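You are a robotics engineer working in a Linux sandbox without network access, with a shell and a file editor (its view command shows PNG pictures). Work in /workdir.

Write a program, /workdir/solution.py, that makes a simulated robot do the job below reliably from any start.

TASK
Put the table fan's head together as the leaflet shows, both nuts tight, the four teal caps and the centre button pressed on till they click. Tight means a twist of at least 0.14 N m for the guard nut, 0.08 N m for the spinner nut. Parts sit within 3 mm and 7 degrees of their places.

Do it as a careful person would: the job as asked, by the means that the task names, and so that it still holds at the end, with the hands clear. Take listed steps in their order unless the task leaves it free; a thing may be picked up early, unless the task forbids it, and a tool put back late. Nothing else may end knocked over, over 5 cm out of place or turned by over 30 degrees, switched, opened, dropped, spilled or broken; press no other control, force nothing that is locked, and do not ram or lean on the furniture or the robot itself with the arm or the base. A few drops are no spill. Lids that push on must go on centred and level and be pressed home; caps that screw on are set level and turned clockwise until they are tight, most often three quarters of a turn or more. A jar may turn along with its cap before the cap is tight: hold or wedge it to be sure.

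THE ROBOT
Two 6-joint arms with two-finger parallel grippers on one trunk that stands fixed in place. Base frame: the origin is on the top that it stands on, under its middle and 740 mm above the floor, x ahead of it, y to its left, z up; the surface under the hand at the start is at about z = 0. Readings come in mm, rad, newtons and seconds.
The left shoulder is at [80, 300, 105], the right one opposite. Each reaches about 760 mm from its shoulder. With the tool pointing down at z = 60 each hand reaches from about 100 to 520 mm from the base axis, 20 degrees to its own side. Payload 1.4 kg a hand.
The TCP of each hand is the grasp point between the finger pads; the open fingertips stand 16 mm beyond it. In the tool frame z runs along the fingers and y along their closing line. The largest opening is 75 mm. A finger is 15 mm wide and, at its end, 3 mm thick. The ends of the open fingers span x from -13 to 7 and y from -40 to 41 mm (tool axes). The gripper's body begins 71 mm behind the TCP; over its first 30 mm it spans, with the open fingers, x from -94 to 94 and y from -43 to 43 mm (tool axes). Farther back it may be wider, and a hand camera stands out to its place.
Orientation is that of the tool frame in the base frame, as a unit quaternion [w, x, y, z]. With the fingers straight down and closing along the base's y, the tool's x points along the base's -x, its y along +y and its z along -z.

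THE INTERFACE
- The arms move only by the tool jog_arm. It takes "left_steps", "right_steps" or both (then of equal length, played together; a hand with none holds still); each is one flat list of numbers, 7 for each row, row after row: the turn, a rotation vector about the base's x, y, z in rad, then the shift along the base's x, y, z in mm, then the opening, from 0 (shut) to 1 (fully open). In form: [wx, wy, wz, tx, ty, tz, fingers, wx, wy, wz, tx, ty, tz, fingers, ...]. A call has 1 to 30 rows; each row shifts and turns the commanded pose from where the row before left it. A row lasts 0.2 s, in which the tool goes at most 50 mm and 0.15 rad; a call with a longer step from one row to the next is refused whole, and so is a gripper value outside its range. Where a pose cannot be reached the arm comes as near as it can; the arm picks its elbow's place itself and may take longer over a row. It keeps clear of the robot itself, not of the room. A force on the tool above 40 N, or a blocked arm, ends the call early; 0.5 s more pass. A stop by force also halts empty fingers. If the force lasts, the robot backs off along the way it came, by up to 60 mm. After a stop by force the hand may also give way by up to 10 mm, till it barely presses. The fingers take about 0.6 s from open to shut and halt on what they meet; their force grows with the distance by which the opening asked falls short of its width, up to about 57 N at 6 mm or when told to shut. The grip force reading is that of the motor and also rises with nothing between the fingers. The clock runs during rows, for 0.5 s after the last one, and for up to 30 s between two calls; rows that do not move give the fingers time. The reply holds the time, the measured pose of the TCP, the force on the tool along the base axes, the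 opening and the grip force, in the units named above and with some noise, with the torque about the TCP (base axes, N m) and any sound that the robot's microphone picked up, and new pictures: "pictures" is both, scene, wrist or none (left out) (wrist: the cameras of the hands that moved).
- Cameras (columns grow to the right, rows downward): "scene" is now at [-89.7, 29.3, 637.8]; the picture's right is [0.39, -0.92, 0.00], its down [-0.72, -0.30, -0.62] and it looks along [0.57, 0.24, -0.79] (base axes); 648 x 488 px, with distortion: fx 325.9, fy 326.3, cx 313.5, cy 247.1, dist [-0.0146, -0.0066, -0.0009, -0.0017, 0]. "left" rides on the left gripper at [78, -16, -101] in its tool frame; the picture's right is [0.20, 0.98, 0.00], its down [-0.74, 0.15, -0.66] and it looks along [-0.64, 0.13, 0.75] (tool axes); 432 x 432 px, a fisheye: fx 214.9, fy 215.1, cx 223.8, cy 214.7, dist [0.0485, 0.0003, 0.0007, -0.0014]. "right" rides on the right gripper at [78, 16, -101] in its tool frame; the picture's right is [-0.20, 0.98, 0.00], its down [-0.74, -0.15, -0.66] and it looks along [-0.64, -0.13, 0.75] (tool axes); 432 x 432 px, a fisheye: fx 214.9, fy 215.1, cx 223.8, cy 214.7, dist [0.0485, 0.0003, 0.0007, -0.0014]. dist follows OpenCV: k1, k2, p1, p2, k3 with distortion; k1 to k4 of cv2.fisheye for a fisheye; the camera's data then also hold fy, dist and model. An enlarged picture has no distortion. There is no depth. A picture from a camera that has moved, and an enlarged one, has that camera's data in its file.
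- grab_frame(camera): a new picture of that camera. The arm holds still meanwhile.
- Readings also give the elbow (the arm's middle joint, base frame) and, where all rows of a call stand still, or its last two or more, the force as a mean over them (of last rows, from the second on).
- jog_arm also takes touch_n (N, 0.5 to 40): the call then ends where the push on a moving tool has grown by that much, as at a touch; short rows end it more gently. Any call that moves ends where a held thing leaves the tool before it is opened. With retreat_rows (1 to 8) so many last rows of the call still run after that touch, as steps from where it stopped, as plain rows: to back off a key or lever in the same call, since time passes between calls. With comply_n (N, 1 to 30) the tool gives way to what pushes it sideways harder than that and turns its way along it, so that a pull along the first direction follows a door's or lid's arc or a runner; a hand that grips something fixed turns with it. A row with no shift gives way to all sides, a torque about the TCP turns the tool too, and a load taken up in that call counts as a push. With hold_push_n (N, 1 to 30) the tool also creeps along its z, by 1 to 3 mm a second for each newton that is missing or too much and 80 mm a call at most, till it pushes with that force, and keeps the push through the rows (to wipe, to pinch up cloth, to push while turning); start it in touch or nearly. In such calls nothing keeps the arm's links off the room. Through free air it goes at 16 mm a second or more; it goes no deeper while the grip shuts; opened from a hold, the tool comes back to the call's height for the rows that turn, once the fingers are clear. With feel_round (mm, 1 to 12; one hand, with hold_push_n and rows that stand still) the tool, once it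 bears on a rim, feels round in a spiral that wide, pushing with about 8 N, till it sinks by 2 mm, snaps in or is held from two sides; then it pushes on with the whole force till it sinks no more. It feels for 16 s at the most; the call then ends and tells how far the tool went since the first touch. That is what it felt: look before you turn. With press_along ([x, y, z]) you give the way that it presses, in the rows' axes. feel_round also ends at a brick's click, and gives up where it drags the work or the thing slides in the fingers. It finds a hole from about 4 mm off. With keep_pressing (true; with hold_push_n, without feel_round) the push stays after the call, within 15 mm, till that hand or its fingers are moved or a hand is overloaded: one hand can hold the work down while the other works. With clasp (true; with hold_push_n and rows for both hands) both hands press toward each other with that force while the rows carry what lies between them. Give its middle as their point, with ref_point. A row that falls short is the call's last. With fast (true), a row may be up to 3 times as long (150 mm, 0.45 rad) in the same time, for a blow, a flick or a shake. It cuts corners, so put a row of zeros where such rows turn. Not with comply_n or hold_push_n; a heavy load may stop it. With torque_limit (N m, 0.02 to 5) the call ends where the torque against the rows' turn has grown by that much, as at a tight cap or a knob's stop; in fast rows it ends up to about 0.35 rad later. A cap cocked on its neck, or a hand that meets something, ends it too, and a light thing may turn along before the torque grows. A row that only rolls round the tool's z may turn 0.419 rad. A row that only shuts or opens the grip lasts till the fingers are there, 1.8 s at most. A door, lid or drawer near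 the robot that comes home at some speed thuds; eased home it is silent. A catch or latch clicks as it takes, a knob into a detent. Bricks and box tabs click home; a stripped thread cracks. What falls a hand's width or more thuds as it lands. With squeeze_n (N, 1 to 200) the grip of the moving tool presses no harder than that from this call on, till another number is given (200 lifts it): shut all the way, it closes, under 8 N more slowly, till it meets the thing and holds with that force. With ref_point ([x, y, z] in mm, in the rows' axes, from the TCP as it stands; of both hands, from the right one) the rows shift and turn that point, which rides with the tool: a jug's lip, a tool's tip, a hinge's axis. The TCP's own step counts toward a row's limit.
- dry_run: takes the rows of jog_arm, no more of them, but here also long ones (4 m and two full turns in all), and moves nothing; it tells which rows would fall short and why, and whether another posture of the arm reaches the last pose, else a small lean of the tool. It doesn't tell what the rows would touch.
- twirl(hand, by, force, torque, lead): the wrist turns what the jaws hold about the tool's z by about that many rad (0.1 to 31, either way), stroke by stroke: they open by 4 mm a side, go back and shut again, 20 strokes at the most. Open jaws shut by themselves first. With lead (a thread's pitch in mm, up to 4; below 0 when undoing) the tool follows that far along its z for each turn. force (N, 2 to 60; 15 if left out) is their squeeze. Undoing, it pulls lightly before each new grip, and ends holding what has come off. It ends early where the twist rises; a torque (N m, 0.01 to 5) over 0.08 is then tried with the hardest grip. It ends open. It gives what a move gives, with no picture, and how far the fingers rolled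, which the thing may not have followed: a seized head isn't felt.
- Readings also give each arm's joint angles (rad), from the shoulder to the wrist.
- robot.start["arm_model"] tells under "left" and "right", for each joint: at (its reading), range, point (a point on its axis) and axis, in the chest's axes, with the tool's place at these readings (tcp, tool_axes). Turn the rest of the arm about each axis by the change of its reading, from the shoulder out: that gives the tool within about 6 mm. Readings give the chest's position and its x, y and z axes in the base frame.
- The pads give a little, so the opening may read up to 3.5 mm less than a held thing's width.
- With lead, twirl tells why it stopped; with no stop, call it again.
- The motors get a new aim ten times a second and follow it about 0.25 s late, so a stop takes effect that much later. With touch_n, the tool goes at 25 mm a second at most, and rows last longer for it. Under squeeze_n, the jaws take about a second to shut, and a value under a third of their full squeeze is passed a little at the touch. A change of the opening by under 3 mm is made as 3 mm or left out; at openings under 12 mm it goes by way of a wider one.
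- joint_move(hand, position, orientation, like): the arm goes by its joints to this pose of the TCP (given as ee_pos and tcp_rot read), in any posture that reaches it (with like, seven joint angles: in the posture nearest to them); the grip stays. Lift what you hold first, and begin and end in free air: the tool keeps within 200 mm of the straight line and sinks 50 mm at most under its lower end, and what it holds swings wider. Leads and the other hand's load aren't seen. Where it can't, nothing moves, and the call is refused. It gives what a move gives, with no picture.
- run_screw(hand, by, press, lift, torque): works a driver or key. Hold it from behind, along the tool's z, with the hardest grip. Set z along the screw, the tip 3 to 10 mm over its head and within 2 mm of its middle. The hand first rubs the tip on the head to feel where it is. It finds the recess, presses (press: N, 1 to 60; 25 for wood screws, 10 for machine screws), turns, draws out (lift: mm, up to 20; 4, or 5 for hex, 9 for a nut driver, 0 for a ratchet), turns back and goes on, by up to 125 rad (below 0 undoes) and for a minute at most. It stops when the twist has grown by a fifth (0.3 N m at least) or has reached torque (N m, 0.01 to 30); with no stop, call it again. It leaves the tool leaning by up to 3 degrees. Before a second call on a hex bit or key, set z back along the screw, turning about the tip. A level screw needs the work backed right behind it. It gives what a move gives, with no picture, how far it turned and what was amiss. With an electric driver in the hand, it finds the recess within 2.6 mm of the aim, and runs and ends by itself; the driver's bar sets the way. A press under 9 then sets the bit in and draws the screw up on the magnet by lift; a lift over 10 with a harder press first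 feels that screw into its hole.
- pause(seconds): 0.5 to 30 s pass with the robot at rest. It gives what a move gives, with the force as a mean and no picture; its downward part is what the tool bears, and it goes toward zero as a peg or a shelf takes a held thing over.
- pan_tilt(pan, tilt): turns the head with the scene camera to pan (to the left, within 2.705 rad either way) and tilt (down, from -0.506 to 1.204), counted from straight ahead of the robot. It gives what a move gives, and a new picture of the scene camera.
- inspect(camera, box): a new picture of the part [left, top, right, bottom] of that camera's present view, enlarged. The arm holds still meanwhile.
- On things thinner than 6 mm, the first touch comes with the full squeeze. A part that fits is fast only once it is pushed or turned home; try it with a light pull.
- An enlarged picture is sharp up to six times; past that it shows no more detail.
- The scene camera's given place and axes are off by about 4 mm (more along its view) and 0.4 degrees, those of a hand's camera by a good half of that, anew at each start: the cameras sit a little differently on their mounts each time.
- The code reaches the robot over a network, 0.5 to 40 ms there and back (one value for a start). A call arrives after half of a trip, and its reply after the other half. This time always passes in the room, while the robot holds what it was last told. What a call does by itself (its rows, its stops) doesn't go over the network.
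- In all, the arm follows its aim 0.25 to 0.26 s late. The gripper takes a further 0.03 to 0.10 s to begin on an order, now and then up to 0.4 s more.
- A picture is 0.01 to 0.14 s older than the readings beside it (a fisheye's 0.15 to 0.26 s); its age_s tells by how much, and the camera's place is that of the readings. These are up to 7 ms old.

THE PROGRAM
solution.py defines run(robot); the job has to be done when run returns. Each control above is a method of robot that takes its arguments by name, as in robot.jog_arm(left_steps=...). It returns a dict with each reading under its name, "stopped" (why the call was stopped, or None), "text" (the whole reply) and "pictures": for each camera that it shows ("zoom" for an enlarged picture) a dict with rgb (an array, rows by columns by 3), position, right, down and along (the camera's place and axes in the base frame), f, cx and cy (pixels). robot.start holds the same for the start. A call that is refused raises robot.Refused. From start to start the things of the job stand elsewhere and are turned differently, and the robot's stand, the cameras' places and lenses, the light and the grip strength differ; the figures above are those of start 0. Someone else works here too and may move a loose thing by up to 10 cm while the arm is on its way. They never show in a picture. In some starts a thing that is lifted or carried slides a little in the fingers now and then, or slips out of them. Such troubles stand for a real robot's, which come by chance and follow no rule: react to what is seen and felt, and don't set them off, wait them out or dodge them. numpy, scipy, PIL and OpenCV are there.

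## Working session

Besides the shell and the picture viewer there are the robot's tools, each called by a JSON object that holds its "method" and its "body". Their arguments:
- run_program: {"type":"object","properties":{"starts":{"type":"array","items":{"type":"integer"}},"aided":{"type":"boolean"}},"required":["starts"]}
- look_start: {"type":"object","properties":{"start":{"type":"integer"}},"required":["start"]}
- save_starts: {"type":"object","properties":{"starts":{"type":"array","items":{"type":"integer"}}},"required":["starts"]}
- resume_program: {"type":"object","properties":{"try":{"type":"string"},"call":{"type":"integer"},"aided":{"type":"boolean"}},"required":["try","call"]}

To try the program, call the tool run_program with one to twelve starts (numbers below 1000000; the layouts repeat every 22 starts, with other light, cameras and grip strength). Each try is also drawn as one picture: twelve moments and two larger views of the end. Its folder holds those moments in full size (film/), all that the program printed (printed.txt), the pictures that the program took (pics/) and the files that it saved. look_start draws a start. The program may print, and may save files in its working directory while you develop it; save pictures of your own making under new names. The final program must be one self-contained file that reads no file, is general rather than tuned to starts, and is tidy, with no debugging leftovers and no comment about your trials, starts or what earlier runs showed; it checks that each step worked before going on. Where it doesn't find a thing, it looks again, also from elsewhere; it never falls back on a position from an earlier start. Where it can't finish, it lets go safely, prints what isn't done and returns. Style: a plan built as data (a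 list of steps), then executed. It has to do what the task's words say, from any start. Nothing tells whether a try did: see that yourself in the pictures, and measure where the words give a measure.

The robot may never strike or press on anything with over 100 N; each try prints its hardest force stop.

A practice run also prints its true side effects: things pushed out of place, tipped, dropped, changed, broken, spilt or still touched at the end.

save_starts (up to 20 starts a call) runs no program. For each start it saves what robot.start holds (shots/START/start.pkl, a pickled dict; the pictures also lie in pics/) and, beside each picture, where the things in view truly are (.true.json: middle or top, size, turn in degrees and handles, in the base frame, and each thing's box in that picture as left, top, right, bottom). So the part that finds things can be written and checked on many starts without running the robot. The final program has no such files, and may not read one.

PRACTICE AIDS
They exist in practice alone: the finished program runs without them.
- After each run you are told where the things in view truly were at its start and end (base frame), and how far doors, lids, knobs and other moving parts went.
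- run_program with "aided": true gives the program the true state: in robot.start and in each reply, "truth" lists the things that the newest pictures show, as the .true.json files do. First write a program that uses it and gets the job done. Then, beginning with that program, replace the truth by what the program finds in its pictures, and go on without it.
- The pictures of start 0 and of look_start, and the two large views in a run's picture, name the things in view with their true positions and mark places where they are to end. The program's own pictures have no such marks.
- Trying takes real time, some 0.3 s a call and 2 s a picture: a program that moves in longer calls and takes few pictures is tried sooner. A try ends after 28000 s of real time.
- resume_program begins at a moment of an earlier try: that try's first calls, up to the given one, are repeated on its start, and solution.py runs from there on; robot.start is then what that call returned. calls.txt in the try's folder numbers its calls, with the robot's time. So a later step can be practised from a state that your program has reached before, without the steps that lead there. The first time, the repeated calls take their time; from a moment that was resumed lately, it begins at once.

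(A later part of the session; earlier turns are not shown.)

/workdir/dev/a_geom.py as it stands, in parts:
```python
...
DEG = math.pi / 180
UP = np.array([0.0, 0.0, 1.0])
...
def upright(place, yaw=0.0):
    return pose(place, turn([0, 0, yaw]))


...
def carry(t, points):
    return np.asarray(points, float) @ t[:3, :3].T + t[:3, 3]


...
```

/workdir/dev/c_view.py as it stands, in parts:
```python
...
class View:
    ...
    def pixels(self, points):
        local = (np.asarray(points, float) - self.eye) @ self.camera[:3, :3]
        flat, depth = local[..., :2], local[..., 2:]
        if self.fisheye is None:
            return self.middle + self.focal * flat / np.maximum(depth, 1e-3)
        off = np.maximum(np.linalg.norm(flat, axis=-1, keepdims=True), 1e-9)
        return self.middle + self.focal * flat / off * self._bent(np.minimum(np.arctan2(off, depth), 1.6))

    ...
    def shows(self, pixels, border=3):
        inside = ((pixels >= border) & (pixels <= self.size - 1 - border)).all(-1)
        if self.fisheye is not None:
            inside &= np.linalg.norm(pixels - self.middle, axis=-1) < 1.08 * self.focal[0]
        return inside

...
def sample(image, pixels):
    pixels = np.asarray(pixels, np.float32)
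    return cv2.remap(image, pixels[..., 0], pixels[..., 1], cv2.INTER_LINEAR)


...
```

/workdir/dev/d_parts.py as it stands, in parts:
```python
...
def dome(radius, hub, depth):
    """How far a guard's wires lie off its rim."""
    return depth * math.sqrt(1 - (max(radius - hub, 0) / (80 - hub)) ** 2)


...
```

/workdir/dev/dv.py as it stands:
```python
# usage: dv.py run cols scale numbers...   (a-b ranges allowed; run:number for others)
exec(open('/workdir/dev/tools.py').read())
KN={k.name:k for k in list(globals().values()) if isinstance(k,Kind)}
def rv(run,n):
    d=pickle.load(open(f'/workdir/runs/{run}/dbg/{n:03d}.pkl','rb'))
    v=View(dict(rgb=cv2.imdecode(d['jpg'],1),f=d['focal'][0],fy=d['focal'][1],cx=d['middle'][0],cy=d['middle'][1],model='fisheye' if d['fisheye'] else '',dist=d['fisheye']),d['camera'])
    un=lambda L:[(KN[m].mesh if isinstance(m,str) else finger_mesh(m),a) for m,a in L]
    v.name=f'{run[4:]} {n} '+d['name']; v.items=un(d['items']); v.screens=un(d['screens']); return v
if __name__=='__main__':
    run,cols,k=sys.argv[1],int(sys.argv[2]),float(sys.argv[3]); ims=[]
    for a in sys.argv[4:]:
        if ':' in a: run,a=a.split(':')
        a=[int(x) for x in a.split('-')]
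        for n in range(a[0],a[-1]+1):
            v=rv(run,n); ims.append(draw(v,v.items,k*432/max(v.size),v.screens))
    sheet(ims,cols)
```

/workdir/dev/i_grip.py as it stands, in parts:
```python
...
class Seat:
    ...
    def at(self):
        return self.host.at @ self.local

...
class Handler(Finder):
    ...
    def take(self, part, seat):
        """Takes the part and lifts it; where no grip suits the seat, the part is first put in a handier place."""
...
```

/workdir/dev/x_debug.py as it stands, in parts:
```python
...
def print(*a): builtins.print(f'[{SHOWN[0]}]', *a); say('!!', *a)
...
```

View /workdir/pics/m.png

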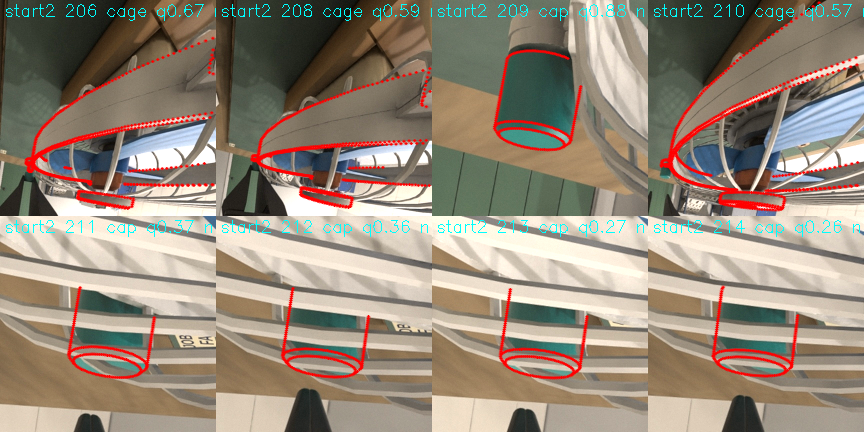

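```bash
cd /workdir/runs; grep -B7 -A12 '!! put the' 046_start12/log.txt | grep -v "stops so far: [0-9]*'\]" | cut -c1-190; echo; grep -B7 -A16 '!! start the' 046_start16/log.txt | grep -v "stops so far: [0-9]*'\]" | cut -c1-190
```

```text
[54]  lying rear guard 0.74 420 [768.40 88.78 9.51] [0.59 1.01 -1.23 0.17 0.08 -0.02]
[56]  lying rear guard 0.69 482 [768.87 89.96 9.60] [0.47 1.19 0.09 0.19 0.13 0.01]
[56]  down t134 tip [704.24 154.34 46.56] az-13.0 lean52.0 w27.8 g0.1 F [0.00 0.60 -0.10] M [-0.01 -0.02 0.00]
[56]  shut t135 tip [704.24 154.06 46.67] az-13.3 lean52.1 w4.6 g59.9 F [0.05 -0.15 -0.04] M [0.00 0.01 -0.01]
[57]  held 0.73 [-0.38 -0.47 0.15 0.14 0.16 -0.36] 4.6
[57] bring [-12.95 52.25] [0.38 -0.11 2.16 0.17 1.68 0.10]
[57]    >> ['stopped in row 5 (left hand): the held thing left the tool; the commanded pose is now the measured one']
[57] !! put the rear guard on: the arm was stopped: stopped in row 5 (left hand): the held thing left the tool
[57] == put the rear guard on call 145 t138 wall257 cpu23
[58] spot rear guard 0.85 [762.00 90.00 11.00]
[60]  lying rear guard 0.72 652 [761.12 89.60 10.39] [-0.88 -0.40 -0.61 0.05 -0.01 0.49]
[60] way rear guard merit 32.5 [-12.97 52.00] elbow 0.94 z 36.7
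[62]  lying rear guard 0.78 426 [762.16 92.95 9.45] [1.04 3.35 -0.94 0.23 0.04 0.10]
[64]  lying rear guard 0.71 483 [762.06 92.21 10.18] [-0.11 -0.74 0.72 0.10 0.04 -0.07]
[64]  down t162 tip [697.45 156.41 46.60] az-13.0 lean51.9 w28.1 g0.0 F [-0.10 0.40 -0.20] M [0.01 -0.01 -0.02]
[64]  shut t163 tip [697.48 156.65 46.52] az-12.8 lean52.0 w4.6 g60.0 F [-0.34 -0.02 -0.11] M [0.03 -0.02 -0.02]
[65]  held 0.72 [-0.96 -0.09 -0.43 0.17 0.17 -0.70] 4.6
[65] bring [-12.51 52.24] [0.38 -0.11 2.16 0.17 1.69 0.11]
[66]  held 0.73 [0.31 0.01 -0.06 -0.05 -0.07 -0.03] 4.6
[67]  host 0.79 [0.19 -0.88 0.78 -0.03 -0.29 -0.11]
--
[181] == put the front guard on call 591 t894 wall1906 cpu65
[181] way front guard merit 34.8 [-79.79 33.00] elbow 2.49 z 37.5
[183]  lying front guard 0.70 368 [154.66 98.61 11.01] [0.31 -0.64 -0.47 -0.82 0.32 -0.14]
[185]  lying front guard 0.68 352 [154.84 98.81 10.82] [0.17 0.19 -0.19 -0.55 0.27 0.10]
[185]  down t907 tip [155.14 99.21 47.39] az-79.8 lean33.0 w58.3 g0.1 F [1.30 0.50 0.20] M [0.04 0.01 -0.01]
[185]  shut t908 tip [155.55 100.29 46.41] az-79.8 lean32.8 w42.9 g35.8 F [-0.20 0.07 -0.09] M [0.00 -0.01 -0.04]
[185]    >> ['stopped in row 4 (left hand): the held thing left the tool; the commanded pose is now the measured one']
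[185] !! put the front guard on: the arm was stopped: stopped in row 4 (left hand): the held thing left the tool
[185] == put the front guard on call 602 t910 wall1933 cpu67
[186] spot front guard 0.64 [154.00 102.00 11.00]
[188]  lying front guard 0.73 601 [153.26 102.36 11.28] [-0.74 0.36 0.28 -0.64 0.49 3.81]
[188] way front guard merit 34.8 [-49.70 33.00] elbow 2.50 z 37.5
[190]  lying front guard 0.70 354 [154.00 101.98 11.05] [0.74 -0.38 -0.23 -0.62 0.11 -0.03]
[192]  lying front guard 0.73 335 [154.92 102.17 10.81] [0.92 0.19 -0.24 -0.60 0.31 0.06]
[192]  down t927 tip [154.53 102.31 48.09] az-49.7 lean32.9 w58.3 g0.1 F [-0.40 0.60 -0.20] M [-0.01 0.02 -0.01]
[192]  shut t928 tip [155.48 102.17 47.71] az-49.6 lean33.0 w42.4 g34.8 F [-0.13 -0.23 0.16] M [-0.03 0.00 0.00]
[193]  held 0.68 [-0.49 0.20 0.29 -0.72 0.19 -1.07] 42.4
[193] bring [-52.40 32.53] [0.36 0.55 1.01 1.05 1.28 -0.48]
[194]  held 0.67 [-0.12 0.13 -0.17 0.30 0.18 -0.04] 42.4
[195]  host 0.69 [0.56 0.17 0.51 -0.01 0.17 0.15]

[134]  lying spinner nut 0.85 296 [362.01 274.24 11.40] [-0.34 0.18 0.20 0.17 0.04 0.08]
[136]  lying spinner nut 0.82 390 [362.52 273.99 11.31] [0.51 -0.25 -0.09 0.07 0.06 -0.18]
[136]  down t536 tip [362.06 274.19 14.24] az-4.9 lean36.9 w38.7 g0.1 F [0.50 -0.60 -0.20] M [0.00 0.01 0.01]
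[136]  shut t538 tip [361.23 274.51 12.56] az-5.0 lean36.6 w24.6 g26.5 F [-0.09 -0.03 0.05] M [-0.02 -0.02 0.02]
[137]  held 0.73 [-0.56 0.71 0.27 0.51 -0.04 0.50] 24.6
[137] bring [21.76 36.56] [0.51 0.62 1.02 1.09 2.03 0.80]
[137]    >> ['heard: thud', 'stopped in row 10 (left hand): the held thing left the tool; the commanded pose is now the measured one']
[137] !! start the spinner nut: the arm was stopped: stopped in row 10 (left hand): the held thing left the tool
[137] == start the spinner nut call 408 t542 wall1296 cpu46
[138] spot spinner nut 0.96 [378.00 266.00 11.00]
[140]  lying spinner nut 0.85 244 [378.60 266.55 12.03] [0.60 0.55 1.03 0.04 0.08 15.02]
[140] way spinner nut merit 36.0 [-5.98 37.00] elbow 2.42 z 3.0
[142]  lying spinner nut 0.81 303 [380.15 266.87 11.35] [1.55 0.32 -0.68 -0.05 -0.00 -0.23]
[144]  lying spinner nut 0.75 410 [380.00 266.54 11.34] [-0.15 -0.33 -0.00 -0.04 0.07 0.35]
[144]  down t560 tip [379.87 266.41 14.25] az-6.0 lean37.0 w39.0 g0.0 F [0.00 0.00 -0.10] M [-0.01 0.00 0.00]
[144]  shut t562 tip [379.34 265.88 14.10] az-5.8 lean36.9 w24.6 g27.3 F [-0.17 0.02 -0.35] M [0.01 0.01 0.05]
[145]  held 0.74 [0.34 -0.62 0.90 -0.73 0.07 -1.11] 24.6
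[145] bring [21.76 36.90] [0.51 0.63 1.00 1.11 2.04 0.80]
[146]  held 0.73 [-0.28 -0.05 0.08 0.30 0.13 -0.17] 24.6
[147]  host 0.53 [0.59 0.39 0.00 0.06 0.02 0.46]
[147]  miss [-0.19 -1.17 9.83 -0.02 0.16 0.00]
[148]  held 0.75 [-0.04 -0.05 -0.11 -0.04 -0.26 -1.51] 24.3
[149]  host 0.51 [0.85 0.67 -0.04 -0.09 -0.26 -0.00]
[149]  miss [0.76 -0.05 7.93 0.20 -0.90 0.00]
```

```bash
cd /workdir/runs; awk '/== put the front guard/{p=1} /== press cap 1/{p=0} p' 046_start16/log.txt | grep -v "stops so far: [0-9]*'\]" | cut -c1-170;  awk '/== press cap 3/{p=1} p' 046_start16/log.txt | grep -v "stops so far: [0-9]*'\]" | cut -c1-170 | grep -E "==|host|on |over|push" | cut -c1-110 | tail -42
```

```text
[169] == put the front guard on call 543 t812 wall1826 cpu57
[169] way front guard merit 35.4 [-31.08 33.00] elbow 2.31 z 37.5
[171]  lying front guard 0.67 507 [267.85 86.46 11.00] [1.92 0.43 -0.60 -0.42 -0.21 -0.13]
[173]  lying front guard 0.68 486 [268.88 87.39 11.11] [1.03 0.93 0.10 -0.33 -0.12 0.28]
[173]  down t825 tip [269.55 87.36 48.37] az-31.1 lean33.0 w58.2 g0.0 F [0.20 0.50 0.00] M [0.01 0.06 0.00]
[173]  shut t827 tip [268.72 87.19 47.03] az-31.1 lean32.9 w42.9 g32.8 F [-0.05 -0.31 0.35] M [0.04 -0.03 0.02]
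[174]  held 0.69 [-0.05 -0.32 0.02 -0.30 -0.33 0.13] 42.9
[174] bring [-31.52 32.41] [0.39 0.57 1.01 1.03 1.47 -0.12]
[175]  held 0.53 [0.21 0.18 -0.59 0.43 -0.17 0.65] 42.9
[176]  host 0.64 [-0.02 0.29 -0.12 -0.05 0.28 0.64]
[176]  miss [-0.92 -0.79 5.01 0.48 0.01 0.47]
[177]  held 0.54 [0.15 0.02 -0.28 -0.03 0.13 0.65] 42.9
[178]  host 0.67 [0.37 0.50 -0.12 0.03 0.29 0.37]
[178]  miss [-0.12 -0.18 3.50 -0.14 0.10 0.31]
[179]  held 0.52 [-0.36 0.29 0.01 0.39 0.39 0.43] 42.6
[180]  host 0.66 [0.49 0.79 -0.19 -0.06 0.20 0.10]
[180]  over [0.66 0.85 14.02] yaw 0.3 t848 tip [518.16 105.29 157.58] az-32.3 lean32.7 w42.6 g30.9 F [-1.71 0.38 -0.65] M [0.05 -0.06 0.01]
[180]   feel [1.75 1.55 14.49] aside [2.20 0.00] drift [0.00 0.00] yaw 0.0 [1.40 -0.60 1.60]
[180]   feel [2.03 2.11 14.67] aside [-2.17 1.03] drift [-0.52 -0.47] yaw 1.6 [1.20 0.00 0.10]
[180]   feel [-0.74 3.20 13.57] aside [1.65 -2.01] drift [-1.13 -1.10] yaw -0.4 [0.60 1.00 0.00]
[180]   feel [-0.23 4.37 14.08] aside [-0.68 2.72] drift [-0.91 -2.06] yaw -0.5 [2.50 0.80 1.70]
[180]   feel [-3.64 -0.69 12.46] aside [-0.58 -2.94] drift [-0.84 -3.37] yaw 2.7 [-2.80 1.60 -2.20]
[180]   feel [0.30 2.35 12.93] aside [1.90 2.57] drift [0.25 -3.16] yaw 0.4 [0.20 -0.10 -0.60]
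[180]   feel [-1.69 -0.13 12.59] aside [-3.00 -1.61] drift [0.16 -3.87] yaw -1.2 [0.60 0.30 0.20]
[180]   feel [2.36 -1.70 11.86] aside [3.60 0.18] drift [0.67 -3.83] yaw 1.4 [1.60 -1.00 -0.20]
[180]   feel [-1.33 -1.79 9.24] aside [-3.51 1.45] drift [-0.04 -3.32] yaw 1.4 [1.10 -1.10 1.10]
[181]  held 0.55 [-1.67 1.06 0.10 0.53 1.02 0.57] 42.2
[182]  host 0.60 [-0.75 -1.07 -0.21 0.06 0.37 -0.13]
[182]  over [-1.92 1.22 9.34] yaw 2.2 t866 tip [516.49 102.90 152.80] az-31.3 lean32.4 w42.2 g31.7 F [1.10 -1.10 1.10] M [0.01 -0.03 0.08]
[182]  open t874 tip [518.72 101.72 144.97] az-34.1 lean35.1 w57.9 g0.0 F [0.53 -0.52 0.14] M [0.00 -0.01 0.02]
[184]  host 0.49 [-0.19 -0.28 -0.40 0.10 0.17 0.08]
[184]  on front guard 0.60 [0.02 -0.09 0.14] tilt 0.3 yaw 0.3
[222] == press cap 3 on call 743 t1066 wall2310 cpu97
[227]  host 0.61 [0.74 1.06 -0.24 -0.03 -0.05 -0.33]
[229]  host 0.57 [0.25 0.32 -0.23 0.17 -0.03 -0.16]
[231]  host 0.56 [0.55 -0.47 -0.23 0.04 -0.04 -0.17]
[233]  host 0.59 [0.29 -0.12 -0.00 0.10 -0.09 -0.11]
[235]  host 0.50 [0.13 -0.19 0.25 0.18 -0.29 0.05]
[235]  over [0.27 0.18 7.38] yaw 26.9 t1120 tip [453.68 37.51 123.58] az18.8 lean33.1 w13.8 g21.1 F [0.20 -0.4
[235]  push 7.0 t1132 tip [453.28 37.21 116.70] az18.6 lean32.6 w13.8 g20.5 F [0.04 -0.15 6.71] M [-0.02 -0.06
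[235]  push 9.0 t1134 tip [453.13 37.20 115.96] az18.8 lean32.7 w13.8 g20.6 F [0.29 -0.64 9.30] M [0.05 -0.04 
[235]  push 11.0 t1135 tip [452.88 37.19 115.27] az18.6 lean32.8 w13.8 g20.9 F [0.00 -0.35 11.38] M [0.00 -0.0
[235]  push 13.0 t1137 tip [452.85 37.30 114.56] az18.4 lean32.7 w13.8 g20.8 F [-0.29 -0.35 12.92] M [0.00 -0.
[235]  push 15.0 t1138 tip [451.79 37.54 111.18] az18.5 lean32.4 w14.1 g20.4 F [-0.53 -0.72 13.73] M [0.04 -0.
[237]  host 0.51 [0.21 0.23 1.48 -0.37 -0.64 -0.02]
[237]  on cap 0.87 [1.49 0.62 -1.52] tilt 0.8 yaw 27.7
[237] == press cap 4 on call 803 t1144 wall2453 cpu110
[242]  host 0.40 [-0.66 -0.87 0.01 0.28 -0.18 -0.04]
[244]  host 0.38 [-1.28 0.24 0.65 0.20 0.36 0.50]
[246]  host 0.39 [-0.00 0.91 0.97 -0.10 0.26 0.25]
[248]  host 0.38 [-0.64 0.21 -0.01 0.23 0.05 -0.24]
[250]  host 0.38 [-2.36 1.58 1.26 0.33 0.06 0.26]
[250]  over [1.47 -1.15 3.60] yaw -33.9 t1188 tip [449.52 166.45 122.37] az-41.2 lean32.3 w13.8 g26.7 F [0.31 
[250]  push 7.0 t1197 tip [448.70 168.72 116.36] az-40.9 lean31.9 w13.8 g27.1 F [-0.42 0.52 8.88] M [-0.03 -0.
[250]  push 9.0 t1198 tip [447.94 169.51 115.80] az-40.8 lean31.7 w13.8 g27.1 F [-1.17 0.12 11.02] M [-0.06 -0
[250]  push 11.0 t1200 tip [446.93 168.74 114.17] az-40.8 lean31.4 w13.8 g26.7 F [-1.59 0.49 13.17] M [-0.05 -
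[252]  host 0.45 [0.69 -1.88 -0.38 -0.01 -0.42 0.12]
[252]  on cap 0.88 [-1.57 0.87 1.66] tilt 0.6 yaw -34.3
[252] == press the centre button on call 854 t1205 wall2584 cpu119
[252] way button merit 35.6 [-7.97 33.00] elbow 2.63 z 7.5
[253]  lying button 0.96 245 [259.05 215.06 10.73] [1.02 -0.92 -0.51 1.02 -0.71 -0.48]
[254]  lying button 0.94 323 [258.93 215.52 10.35] [-0.12 0.46 -0.38 1.07 -0.73 -0.05]
[257]  host 0.57 [0.12 2.02 -0.12 -0.19 0.12 -0.73]
[259]  host 0.51 [0.34 2.22 -0.13 -0.23 0.07 -0.09]
[261]  host 0.55 [0.29 2.22 -0.43 -0.23 0.11 0.07]
[263]  host 0.50 [1.01 1.81 -0.16 -0.57 -0.25 -0.08]
[265]  host 0.50 [0.63 1.09 0.31 -0.64 -0.10 0.05]
[265]  over [0.33 0.10 1.18] yaw -19.4 t1241 tip [516.92 105.67 152.19] az-23.0 lean32.8 w32.6 g21.9 F [1.40 -
[265]  push 7.0 t1246 tip [516.37 106.74 150.11] az-23.1 lean32.8 w32.6 g21.3 F [-0.56 0.13 6.35] M [0.03 -0.0
[265]  push 9.0 t1248 tip [516.30 107.28 148.72] az-23.2 lean32.8 w32.6 g21.0 F [-0.28 -1.09 8.79] M [0.26 -0.
[267]  host 0.43 [0.14 1.17 -0.40 -0.73 -0.05 0.53]
[267]  on button 0.88 [-0.50 0.13 0.26] tilt 0.8 yaw -20.2
[267] == take the hand clear call 899 t1252 wall2665 cpu126
[268] == end wall2669 cpu126
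```

```bash
cd /workdir/dev; ls ../runs/046_start16/film; python dv.py 046_start16 3 0.95 184 233 235 237 242 250; cp ../pics/m.png ../pics/m1.png
```

```text
00_0s.png
01_35s.png
02_84s.png
03_127s.png
04_200s.png
05_281s.png
06_441s.png
07_605s.png
08_750s.png
09_888s.png
10_1094s.png
11_1257s.png
```

View /workdir/pics/m1.png

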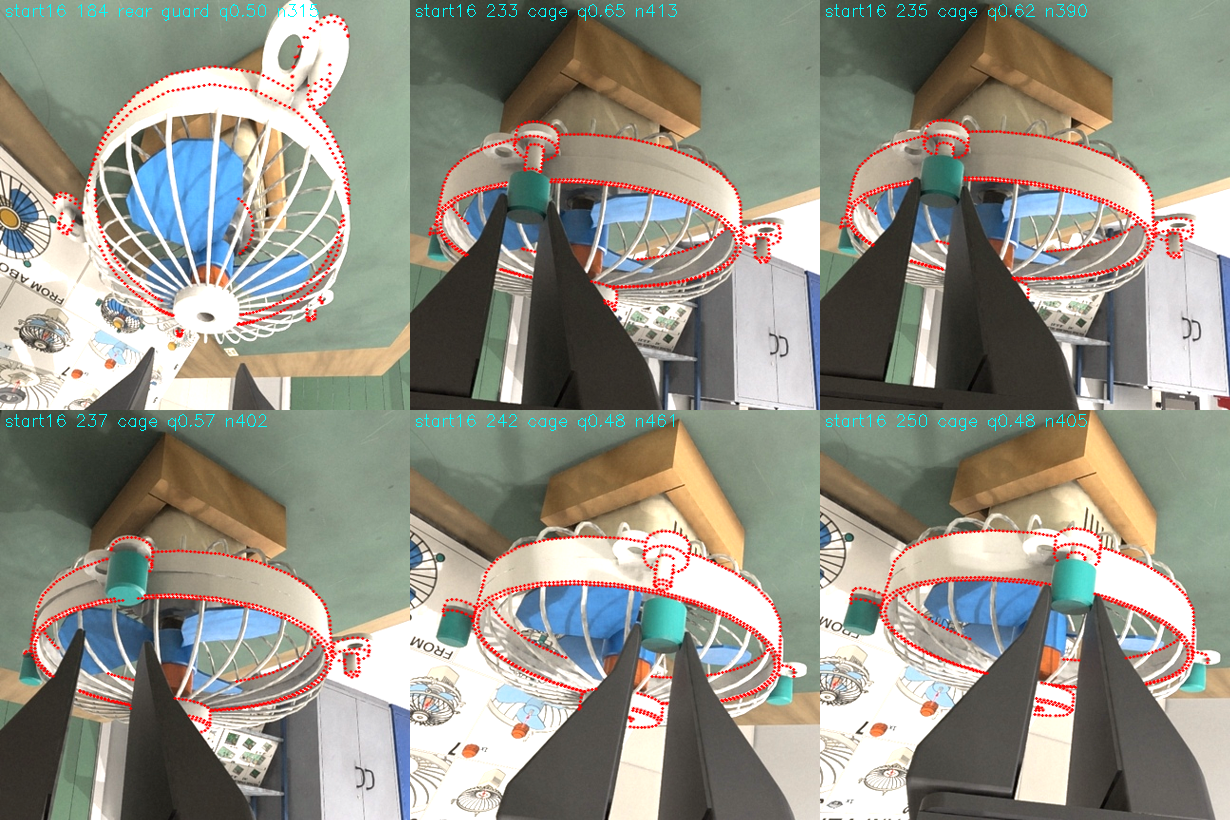

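```bash
cd /workdir/dev; python dv.py 046_start16 3 0.95 173 174 175 179 181 183; cp ../pics/m.png ../pics/m1.png
```

```text
(no output)
```

View /workdir/pics/m1.png

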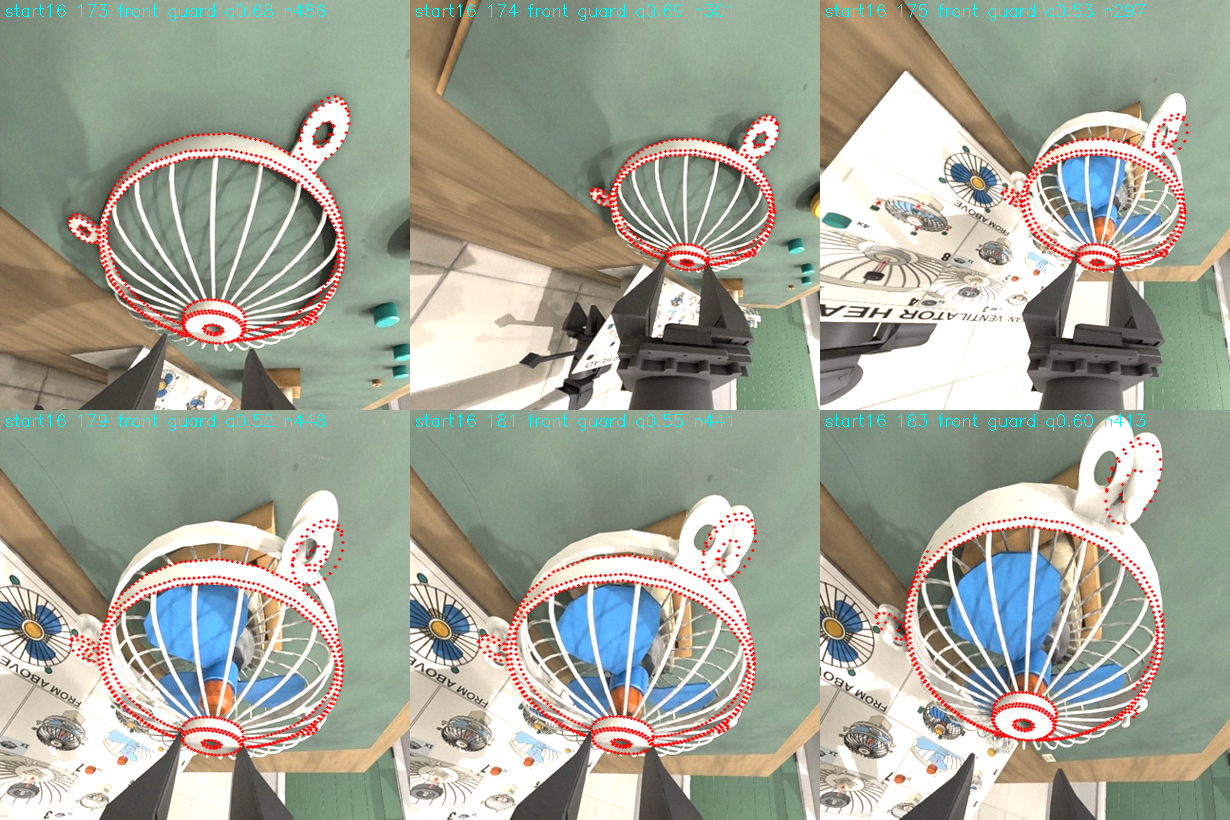

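```bash
cd /workdir/dev; cat c_view.py
```

```text
# ---------------------------------------------------------------- pictures

class View:
    """A picture with its lens and the camera's pose."""

    def __init__(self, picture, camera):
        self.rgb, self.camera = np.asarray(picture["rgb"]), camera
        self.focal = np.array([picture["f"], picture.get("fy", picture["f"])], float)
        self.middle = np.array([picture["cx"], picture["cy"]], float)
        self.fisheye = list(picture["dist"]) if picture.get("model") == "fisheye" else None
        self.size = np.array(self.rgb.shape[1::-1])
        self._slopes, self.edge_maps = None, {}

    @property
    def eye(self):
        return self.camera[:3, 3]

    def pixels(self, points):
        local = (np.asarray(points, float) - self.eye) @ self.camera[:3, :3]
        flat, depth = local[..., :2], local[..., 2:]
        if self.fisheye is None:
            return self.middle + self.focal * flat / np.maximum(depth, 1e-3)
        off = np.maximum(np.linalg.norm(flat, axis=-1, keepdims=True), 1e-9)
        return self.middle + self.focal * flat / off * self._bent(np.minimum(np.arctan2(off, depth), 1.6))

    def _bent(self, angle):
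        return angle * (1 + sum(k * angle ** (2 * i + 2) for i, k in enumerate(self.fisheye)))

    def rays(self, pixels):
        flat = (np.asarray(pixels, float) - self.middle) / self.focal
        off = np.maximum(np.linalg.norm(flat, axis=-1, keepdims=True), 1e-9)
        table = np.linspace(0, 1.6, 400)
        angle = np.arctan(off) if self.fisheye is None else np.interp(off, self._bent(table), table)
        return np.concatenate([flat / off * np.sin(angle), np.cos(angle)], -1) @ self.camera[:3, :3].T

    def on_level(self, pixels, z):
        ray = self.rays(pixels)
        return self.eye + ray * (z - self.eye[2]) / np.minimum(ray[..., 2:], -1e-3)

    def shows(self, pixels, border=3):
        inside = ((pixels >= border) & (pixels <= self.size - 1 - border)).all(-1)
        if self.fisheye is not None:
            inside &= np.linalg.norm(pixels - self.middle, axis=-1) < 1.08 * self.focal[0]
        return inside

    def scale(self, point):
        """Pixels per mm at the point."""
        ray = point - self.eye
        a = np.cross(ray, self.camera[:3, 1])
        b = np.cross(ray, a)
        u = self.pixels([point, point + a / np.linalg.norm(a), point + b / np.linalg.norm(b)])
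        return math.sqrt(abs(np.linalg.det(u[1:] - u[0])))

    @property
    def slopes(self):
        """Slopes of the colours along the columns and the rows, and a gain that lifts those in dark places."""
        if self._slopes is None:
            level = cv2.GaussianBlur(self.rgb.astype(np.float32), (0, 0), 0.9)
            light = cv2.GaussianBlur(level.mean(2), (0, 0), 2.0) + 6
            gain = 25 / (light * np.percentile(light, 60))
            self._slopes = [cv2.Sobel(level, cv2.CV_32F, *order, ksize=3) / 8 for order in ((1, 0), (0, 1))] + [gain]
        return self._slopes


def sample(image, pixels):
    pixels = np.asarray(pixels, np.float32)
    return cv2.remap(image, pixels[..., 0], pixels[..., 1], cv2.INTER_LINEAR)


class Contour:
    """The visible edges of a posed mesh in a view, as samples with their normals in the picture."""

    def __init__(self, view, mesh, at, screens=(), pitch=5.0):
        eye = carry(inverse(at), view.eye)
        middle = mesh.points.mean(0)
        spacing = pitch / view.scale(carry(at, middle)) / np.linalg.norm(middle - eye)
        ends, share, out = mesh.contour(eye, spacing)
        a, b = mesh.points[ends[:, 0]], mesh.points[ends[:, 1]]
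        local = a + (b - a) * share[:, None]
        world = carry(at, local)
        pixels = view.pixels(world)
        keep = view.shows(pixels)
        keep[keep] = ~mesh.hides(eye, local[keep])
        for other, there in screens:
            back = inverse(there)
            keep[keep] = ~other.hides(carry(back, view.eye), carry(back, world[keep]), -1.0)
        along = view.pixels(carry(at, local + (b - a) * 0.01)) - pixels
        along /= np.maximum(np.linalg.norm(along, axis=1, keepdims=True), 1e-12)
        normals = along @ [[0, 1], [-1, 0]]
        outward = np.sign(((view.pixels(carry(at, local + out * 0.01)) - pixels) * normals).sum(1))
        self.ends, self.share, self.local, self.pixels = ends[keep], share[keep], local[keep], pixels[keep]
        self.normals = (normals * np.where(outward < 0, -1, 1)[:, None])[keep]
        self.outline, self.tone = (out.any(1) & mesh.tone.any())[keep], mesh.tone

    def __len__(self):
        return len(self.pixels)


def edge_strength(across, along):
    """How clear an edge is, 0 to 1, from the squared slopes across and along it."""
    power = np.maximum(across - 2.5 * along, 0)
    return power / (power + 0.06)


def nearest_edges(view, contour, reach):
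    """For each sample the offset along its normal to the likeliest edge, and how clear that is."""
    offsets = np.arange(-reach - 0.5, reach + 0.6, 0.5)
    n = contour.normals[:, None]
    spots = contour.pixels[:, None] + n * offsets[:, None]
    gx, gy, gain = (sample(slope, spots) for slope in view.slopes)
    change = gx * n[..., :1] + gy * n[..., 1:]
    across = (change ** 2).sum(-1)
    along = ((gy * n[..., :1] - gx * n[..., 1:]) ** 2).sum(-1)
    peak = (across[:, 1:-1] >= across[:, :-2]) & (across[:, 1:-1] > across[:, 2:])
    fitting = np.where(contour.outline[:, None] & (change @ contour.tone > 0), 0.3, 1.0)
    clear = (edge_strength(across * gain, along * gain) * fitting)[:, 1:-1] * peak
    best = np.argmax(clear * np.exp(-(offsets[1:-1] / reach) ** 2), 1)
    row = np.arange(len(best))
    before, top, after = (np.sqrt(across[row, best + k]) for k in range(3))
    fine = np.clip(0.5 * (before - after) / np.minimum(before - 2 * top + after, -1e-9), -0.5, 0.5)
    return offsets[best + 1] + 0.5 * fine, clear[row, best]


def best_shift(view, contour, reach):
    """The shift of the contour in the picture, within reach, that lays it on the most edges, and its score."""
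    step = max(1, int(round(reach / 14)))
    span, margin = int(reach // step), 14 * step + 8
    key = (step, tuple(contour.tone))
    if key not in view.edge_maps:
        gx, gy, gain = view.slopes
        xx, xy, yy = ((a * b).sum(-1) * gain for a, b in ((gx, gx), (gx, gy), (gy, gy)))
        tx, ty = gx @ contour.tone, gy @ contour.tone
        maps = {}
        for kind in range(12):
            c, s = math.cos(kind * math.pi / 12), math.sin(kind * math.pi / 12)
            across = c * c * xx + 2 * c * s * xy + s * s * yy
            clear = edge_strength(across, xx + yy - across)
            rising = c * tx + s * ty > 0
            for name, share in (((kind, False), 1.0), ((kind, True), 1 - 0.7 * rising), ((kind + 12, True), 0.3 + 0.7 * rising)):
                wide = cv2.dilate((clear * share).astype(np.float32), np.ones((step | 1, step | 1), np.uint8))
                maps[name] = np.pad(cv2.GaussianBlur(wide, (0, 0), 0.6 * step), margin)
            maps[kind + 12, False] = maps[kind, False]
        view.edge_maps[key] = maps
    kinds = np.rint(np.arctan2(contour.normals[:, 1], contour.normals[:, 0]) * 12 / math.pi).astype(int) % 24
    corners = np.rint(contour.pixels).astype(int) + margin - span * step
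    wide = 2 * span * step + 1
    score = np.zeros((2 * span + 1,) * 2, np.float32)
    for kind, outline, (x, y) in zip(kinds, contour.outline, corners):
        score += view.edge_maps[key][kind, bool(outline)][y:y + wide:step, x:x + wide:step]
    y, x = np.unravel_index(np.argmax(score), score.shape)
    return np.array([x - span, y - span]) * step, score[y, x] / (len(contour) + 10)


class Fit:
    """A pose found in pictures: its information matrix and the share of the contour that lies on edges."""

    def __init__(self, at, information, quality, count):
        self.at, self.information, self.quality, self.count = at, information, quality, count


def refine(views, mesh, at, prior, sigma, screens=(), reaches=(6, 4, 2.5, 2)):
    """Lays the mesh on the edges of the views; sigma says how far the pose may lie from the prior one."""
    stiff = np.diag(1 / np.asarray(sigma, float) ** 2)
    information, quality, count = np.zeros((6, 6)), 0.0, 0
    for reach in reaches:
        found = []
        for view in views:
            contour = Contour(view, mesh, at, screens)
            if len(contour) > 3:
                offset, clear = nearest_edges(view, contour, reach)
                found.append((view, contour, (contour.pixels * contour.normals).sum(1) + offset, clear))
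        if not found:
            break
        clear = np.concatenate([f[3] for f in found])

        def misses(t):
            return np.concatenate([(v.pixels(carry(t, c.local)) * c.normals).sum(1) - aim for v, c, aim, _ in found])

        miss = misses(at)
        tiny = np.diag([1e-2] * 3 + [1e-4] * 3)
        slope = np.stack([(misses(nudged(at, d)) - miss) / d.max() for d in tiny], 1)
        for width in (1.0, 0.7, 0.5, 0.4):
            weight = clear / (1 + (miss / (width * reach)) ** 2) ** 2
            information = slope.T @ (slope * weight[:, None]) / 4
            step = np.linalg.solve(information + stiff, stiff @ gap(prior, at) - slope.T @ (weight * miss) / 4)
            at = nudged(at, step)
            miss = misses(at)
        quality, count = float(np.mean((clear > 0.25) & (np.abs(miss) < 1.2))), len(miss)
    return Fit(at, information, quality, count)


def slide(view, mesh, at, reach, screens, level):
    """The pose moved across the view, by up to reach pixels, onto the most edges, and its score."""
    contour = Contour(view, mesh, at, screens, 7.0)
    if len(contour) < 8:
        return at, 0.0
    shift, score = best_shift(view, contour, reach)
    point = carry(at, contour.local.mean(0))
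    pixel = view.pixels(point) + shift
    if level:
        return shifted(at, view.on_level(pixel, point[2]) - point), score
    ray = (point - view.eye) / np.linalg.norm(point - view.eye)
    swing = turn(np.cross(ray, view.rays(pixel)))
    return pose(view.eye - swing @ view.eye, swing) @ at, score


def locate(view, mesh, guesses, reach, sigma, screens=(), level=False, keep=3):
    """Finds the mesh within reach (mm) of one of the guessed poses; with level, it slides at the guess's height."""
    span = int(np.clip(reach * view.scale(carry(guesses[0], mesh.points.mean(0))), 3, 110))
    starts = []
    for guess in guesses:
        at, score = slide(view, mesh, guess, span, screens, level)
        if span > 24:
            at, score = slide(view, mesh, at, 22, screens, level)
        starts.append((score, at, guess))
    starts.sort(key=lambda start: -start[0])
    fits = [refine([view], mesh, at, guess, sigma, screens, (8, 6, 4, 3, 2)) for _, at, guess in starts[:keep]]
    return max(fits, key=lambda fit: fit.quality)
```

```bash
cd /workdir/dev; cat > t8.py <<'EOF'
exec(open('dv.py').read().split("if __name__")[0])
import glob,sys
def wire_curve(kind):
    if kind=='front': 
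        r=np.linspace(30,76,16); return np.c_[r,0*r,[10+dome(x,22,26) for x in r]]
    r=np.linspace(32,76,16); return np.c_[r,0*r,[24-dome(x,27,22) for x in r]]
def profile(v,at,curve,angles,side=2.6):
    white=cv2.GaussianBlur(v.rgb.min(2).astype(np.float32),(0,0),0.8)
    out=[]
    for a in angles:
        T=at@upright((0,0,0),a)
        px=[v.pixels(carry(T,curve+[0,s,0])) for s in (0,-side,side)]
        I=[sample(white,p[None])[0] for p in px]
        ok=v.shows(px[0])
        out.append(np.mean(np.where(ok,I[0]-np.maximum(I[1],I[2]),0)))
    return np.array(out)
ang=np.arange(0,360,0.25)
for run,n,k in (('046_start16',173,'front'),('046_start16',171,'front'),('046_start12',185,'front'),('046_start12',56,'rear'),('046_start12',54,'rear')):
    v=rv(run,n); at=v.items[0][1]
    p=profile(v,at,wire_curve(k),ang*DEG)
    pk=[(ang[i],round(float(p[i]))) for i in range(len(p)) if p[i]>15 and p[i]==max(np.take(p,range(i-10,i+11),mode='wrap'))]
    print(v.name,[f'{a}:{s}' for a,s in pk])
EOF
python t8.py
```

```text
start16 173 front guard q0.68 n486 ['108.5:34', '122.0:51', '134.75:82', '147.75:117', '160.5:137', '173.25:113', '186.25:69', '199.5:16', '328.0:27', '340.5:54', '354.25:28']
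start16 171 front guard q0.67 n507 ['7.5:22', '95.75:15', '108.75:46', '122.0:64', '134.75:92', '147.75:116', '160.5:133', '173.5:118', '186.25:83', '199.25:40', '328.0:34', '340.75:71', '354.0:39']
start12 185 front guard q0.68 n352 ['57.25:23', '70.5:50', '83.5:89', '96.25:107', '109.25:96', '122.0:109', '135.0:63', '277.0:28', '289.0:30', '302.75:20']
start12 56 rear guard q0.69 n482 ['7.25:18', '148.75:35', '160.25:57', '172.5:42', '185.0:21', '314.5:21', '327.75:40', '340.75:40', '354.0:37']
start12 54 rear guard q0.74 n420 ['7.25:56', '20.5:44', '34.0:28', '47.75:16', '148.5:35', '160.75:69', '172.25:31', '274.75:25', '288.0:38', '301.0:43', '314.25:66', '327.5:80', '340.75:81', '354.25:78']
```

```bash
cd /workdir/dev; cat > t9.py <<'EOF'
exec(open('dv.py').read().split("if __name__")[0])
import glob,sys,re,time
def wire_curve(kind):
    if kind=='front guard': 
        r=np.linspace(32,76,12); return np.c_[r,0*r,[10+dome(x,22,26) for x in r]]
    r=np.linspace(36,76,12); return np.c_[r,0*r,[24-dome(x,27,22) for x in r]]
WIRES=28
def wire_turn(view, at, wire):
    white = cv2.GaussianBlur(view.rgb.min(2).astype(np.float32), (0, 0), 0.8)
    steps=48
    angles = (np.arange(WIRES * steps) / steps ) * 2 * math.pi / WIRES
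    points = wire[:, :1, None] * np.stack([np.cos(angles),np.sin(angles),0*angles],-1) + wire[:, 2:, None] * UP
    pixels = view.pixels(carry(at, points.reshape(-1,3))).reshape(len(wire),-1,2)
    level = sample(white, pixels)
    ridge = np.clip(level - np.maximum(np.roll(level, steps // 4, 1), np.roll(level, -steps // 4, 1)), -40, 40) * view.shows(pixels)
    score = ridge.reshape(-1, steps).mean(0)
    score = sum(np.roll(score,k)*(4-abs(k)) for k in range(-3,4))/16
    best=np.argmax(score)
    return (best / steps - 0.5) * 2 * math.pi / WIRES, score[best], np.sort(score)[steps//2], max(np.roll(score,-best)[10:-10])
if __name__=='__main__':
  for run in sys.argv[2:]:
    row=[]
    for f in sorted(glob.glob(f'/workdir/runs/{run}/dbg/*.pkl')):
        d=pickle.load(open(f,'rb'))
        if not d['name'].startswith(sys.argv[1]) or not d['items']: continue
        n=int(f[-7:-4]); v=rv(run,n); at=v.items[0][1]
        t=time.time(); a,s,m,sec=wire_turn(v,at,wire_curve(sys.argv[1])); t=time.time()-t
        row.append(f'{n}:{a/DEG:.1f}({s-m:.0f},{sec-m:.0f})')
    print(run[4:],' '.join(row))
EOF
python t9.py "front guard" 046_start{0,2,3,7,8,10,11,12,13,15,16,17}
```

```text
start0 21:-5.6(2,0) 22:0.8(1,1) 23:5.1(0,0) 24:2.1(1,1) 34:0.0(43,2) 35:0.0(43,2) 171:0.0(29,2) 172:0.0(29,1) 173:0.0(22,0) 174:0.0(22,0) 175:0.0(16,0) 176:0.0(18,0) 178:0.0(17,0) 180:0.0(17,0) 182:0.0(24,1)
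start2 25:0.0(39,3) 26:0.0(39,3) 187:-6.2(21,1) 188:0.0(27,3) 189:0.0(22,0) 190:0.0(22,0) 191:-0.3(16,0) 192:-0.8(12,1) 194:-0.5(13,0) 196:-0.5(14,0) 198:0.0(26,0)
start3 17:-2.4(0,0) 18:-2.7(1,1) 26:0.0(39,4) 27:0.0(39,5) 166:0.0(28,1) 167:0.0(28,1) 168:0.0(22,0) 169:0.0(22,0) 170:-0.3(17,1) 171:-0.3(18,1) 173:-0.3(17,1) 175:-0.3(17,0) 177:-0.3(18,0) 179:0.0(27,1) 181:0.3(29,1)
start7 24:1.9(1,0) 25:4.3(1,0) 26:-5.6(1,0) 27:4.6(1,0) 35:0.0(44,2) 36:0.0(45,2) 170:0.3(26,1) 171:0.3(28,1) 172:0.0(23,1) 173:0.0(24,1) 174:0.0(18,0) 175:0.0(19,1) 177:0.0(18,0) 179:0.0(18,0) 181:0.0(25,1)
start8 23:0.0(36,4) 24:0.0(36,4) 156:0.0(29,1) 157:0.0(29,1) 158:0.0(22,1) 159:0.0(22,1) 160:0.0(16,1) 161:0.0(16,0) 163:0.0(17,0) 165:0.0(16,0) 167:0.0(16,0) 169:0.0(25,1)
start10 17:0.0(1,0) 18:2.7(1,0) 19:-0.3(0,0) 20:-6.2(2,0) 25:0.0(36,3) 26:0.0(37,3) 175:0.0(27,3) 176:0.0(27,3) 177:0.0(24,1) 178:0.0(24,1) 179:0.0(16,0) 180:0.0(17,0) 182:0.0(18,1) 184:-0.3(16,1) 186:0.0(24,0)
start11 17:3.5(1,0) 18:2.9(1,0) 25:-3.5(2,1) 26:-0.3(1,0) 27:-3.2(1,1) 28:1.3(1,1) 39:0.0(46,6) 40:0.0(47,6) 177:0.0(29,2) 178:0.0(29,2) 179:0.0(23,1) 180:0.0(23,1) 181:0.0(17,0) 182:0.0(17,1) 184:0.0(17,0) 186:0.0(16,1) 188:0.0(16,1) 190:0.0(17,1) 192:0.0(17,1) 194:0.0(24,0)
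start12 24:5.9(1,0) 25:1.3(1,0) 26:3.5(2,0) 27:-0.3(1,0) 35:0.0(46,5) 36:0.0(47,6) 182:0.0(29,0) 183:0.0(29,0) 184:0.0(25,1) 185:0.0(25,0) 187:0.0(45,5) 188:0.0(46,5) 189:0.0(28,1) 190:0.0(29,1) 191:0.0(21,0) 192:0.0(21,0) 193:0.0(15,0) 194:0.3(16,0) 196:0.3(16,0) 198:0.0(16,1) 200:0.3(15,0) 202:0.0(16,0) 204:0.3(26,2)
start13 17:3.2(1,0) 18:-5.6(1,0) 19:-4.8(1,0) 20:-3.7(1,0) 28:-4.8(0,0) 29:5.9(0,0) 30:6.2(1,0) 31:2.7(1,0) 41:0.0(46,3) 42:0.0(47,4) 177:0.0(27,3) 178:0.0(28,4) 179:0.0(23,2) 180:0.0(25,3) 181:0.0(19,0) 182:0.0(14,0) 184:0.0(14,1) 186:0.0(14,0) 188:0.0(15,0) 190:0.0(14,1) 192:0.0(24,2)
start15 23:-5.4(1,0) 24:0.0(1,0) 25:-0.5(0,0) 26:-3.5(1,0) 34:0.0(44,3) 35:0.0(45,4) 158:0.0(27,2) 159:0.0(27,2) 160:0.0(22,1) 161:0.0(22,1) 162:0.0(15,1) 163:0.0(17,1) 165:0.0(16,0) 167:0.0(24,0)
start16 17:4.8(1,0) 18:1.1(1,0) 26:0.0(41,5) 27:0.0(41,5) 170:0.0(29,1) 171:0.0(30,1) 172:0.0(24,0) 173:0.0(24,0) 174:0.0(18,0) 175:3.2(18,0) 177:2.7(17,0) 179:2.7(16,0) 181:6.2(16,0) 183:-6.4(22,2)
start17 23:-3.2(1,0) 24:4.3(0,0) 25:0.0(33,3) 26:0.0(33,3) 158:0.0(28,1) 159:0.0(29,2) 160:0.0(22,0) 161:0.0(22,0) 162:0.0(16,0) 163:0.0(17,0) 165:0.0(17,0) 167:0.0(16,0) 169:0.0(23,0)
```

```bash
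cd /workdir/dev; python t9.py "rear guard" 046_start{0,2,7,8,16} | cut -c1-900; sed -i "s/    if kind=='front guard': /    if kind=='cage':\n        r=np.linspace(32,76,12); return np.c_[r,0*r,[44+dome(x,22,26) for x in r]]\n    if kind=='front guard': /" t9.py; python t9.py "cage" 046_start{0,8,16} | cut -c1-900
```

```text
start0 15:0.0(29,3) 16:0.0(29,3) 52:-0.3(19,1) 53:0.0(19,1) 54:-0.3(10,1) 55:-0.3(10,1) 56:-0.3(5,0) 57:-0.5(2,1) 59:0.0(2,0) 61:-0.3(2,0) 63:-0.5(6,1) 65:-0.8(5,1) 67:-0.3(6,1) 69:-0.5(7,1) 71:-0.5(6,1) 73:-0.3(4,0) 75:-0.5(4,0) 77:-0.5(3,0) 79:-0.8(5,0) 81:-0.5(5,0) 83:-0.3(14,0) 177:0.3(5,1) 179:0.0(4,1) 181:0.0(4,1) 183:-0.3(3,2)
start2 15:0.0(24,2) 16:0.0(23,2) 52:-0.8(14,0) 53:-0.8(15,0) 54:5.6(0,0) 55:-2.9(3,1) 57:-0.3(23,2) 58:-0.3(23,2) 59:-0.5(15,1) 60:-0.5(15,1) 61:3.7(1,0) 62:-4.8(2,0) 64:0.0(24,1) 65:0.0(24,1) 66:-0.3(15,0) 67:-0.5(15,0) 68:4.6(1,0) 69:-1.3(5,1) 70:-0.5(9,1) 71:0.3(4,0) 73:0.0(3,0) 75:-0.3(4,1) 77:0.0(4,1) 79:0.0(3,1) 81:0.3(3,1) 83:-0.3(3,1) 85:0.0(3,0) 87:-0.3(3,1) 89:-0.3(3,0) 91:-0.3(2,0) 93:-0.5(2,0) 95:-0.3(2,0) 97:-0.3(4,0) 99:2.1(1,1) 101:-0.5(4,0) 193:-0.3(10,1) 195:0.0(3,0) 197:-0.5(2,0) 199:-0.5(7,0)
start7 15:0.0(29,1) 16:0.0(29,1) 53:0.0(21,2) 54:0.0(21,2) 55:-0.3(17,0) 56:-0.3(17,0) 57:-0.3(11,1) 58:-0.3(9,0) 60:-0.3(9,1) 62:-0.3(9,1) 64:-0.5(10,0) 66:-0.5(11,1) 68:-0.5(11,0) 70:-0.5(11,1) 72:-0.5(11,0) 74:-0.8(11,1) 76:-0.5(11,0) 78:-0.8(11,0) 80:-0.5(11,0) 82:-0.8(8,0) 84:-0.3(15,0) 176:0.3(7,1) 178:0.0(7,0) 180:0.0(6,1) 182:0.0(9,1)
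start8 15:0.0(32,1) 16:0.0(32,1) 51:0.0(20,1) 52:0.0(21,1) 53:0.0(18,1) 54:0.0(19,1) 55:0.0(17,1) 56:-0.3(14,1) 58:-0.3(14,0) 60:0.0(14,1) 62:-0.3(16,1) 64:0.0(16,1) 66:-0.3(15,1) 68:0.0(15,1) 70:-0.3(14,1) 72:-0.3(11,1) 74:0.3(17,1) 162:0.3(9,1) 164:0.3(9,1) 166:0.0(9,1) 168:0.0(6,1) 170:0.0(11,1)
start16 15:0.0(26,1) 16:0.0(26,1) 55:-0.3(18,1) 56:0.0(19,1) 57:-3.5(8,0) 58:-0.3(7,0) 59:-0.5(6,1) 60:0.0(5,1) 62:0.3(6,1) 64:-0.3(6,1) 66:-0.3(7,1) 68:-0.3(8,1) 70:-0.3(7,1) 72:-0.3(5,1) 74:-0.3(4,1) 76:-0.3(7,0) 176:-0.3(8,1) 178:-0.3(7,0) 180:0.0(5,1) 182:0.0(4,1) 184:-0.3(5,0)
start0 188:0.5(2,0) 190:-3.7(1,1) 192:-3.5(1,0) 194:-3.2(1,1) 196:2.9(2,0) 198:0.0(2,1) 204:2.9(9,0) 209:0.5(8,1) 211:0.3(9,1) 213:0.0(7,1) 215:0.3(8,1) 217:-0.5(10,1) 222:-0.5(5,0) 224:-0.5(4,0) 226:-0.5(4,0) 228:-0.8(5,0) 230:-0.5(7,0) 235:-0.3(6,1) 237:-0.3(3,1) 239:-0.5(4,1) 241:-0.3(1,0) 243:-0.3(1,1) 245:-0.3(7,0) 250:0.3(19,1) 252:0.3(20,1) 254:0.3(19,1) 256:0.3(19,0) 258:0.3(17,0) 260:0.0(29,0)
start8 175:0.0(5,0) 177:0.5(3,0) 179:-0.5(4,1) 181:0.0(5,1) 183:0.5(3,1) 187:1.1(7,0) 192:-0.3(8,1) 194:-0.3(8,1) 196:-0.3(7,0) 198:-0.3(6,1) 200:-0.3(9,1) 208:-0.8(4,0) 210:-0.8(3,1) 212:-0.8(2,0) 214:-0.5(4,0) 219:0.0(5,0) 221:0.3(4,0) 223:0.3(3,1) 225:0.3(5,1) 230:0.3(17,0) 232:0.3(17,0) 234:0.3(15,1) 236:0.0(26,0)
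start16 189:6.2(5,0) 191:-6.4(4,0) 193:-6.2(2,1) 195:-6.4(3,0) 197:5.9(4,0) 199:-6.2(2,1) 201:5.9(5,0) 206:-4.6(10,1) 211:-4.8(10,1) 213:-4.8(9,0) 215:-5.4(8,1) 217:-5.1(8,0) 219:-4.8(10,1) 222:-3.7(9,1) 227:-5.4(4,0) 229:-5.6(4,0) 231:-5.6(3,0) 233:-5.6(4,0) 235:-5.6(4,1) 237:-6.2(6,0) 242:5.6(4,0) 244:5.4(2,0) 246:5.6(3,0) 248:4.3(2,0) 250:1.6(1,1) 252:6.2(4,1) 257:-4.8(18,0) 259:-4.8(17,0) 261:-5.4(16,1) 263:-4.8(16,0) 265:-4.8(15,1) 267:-5.4(25,1)
```

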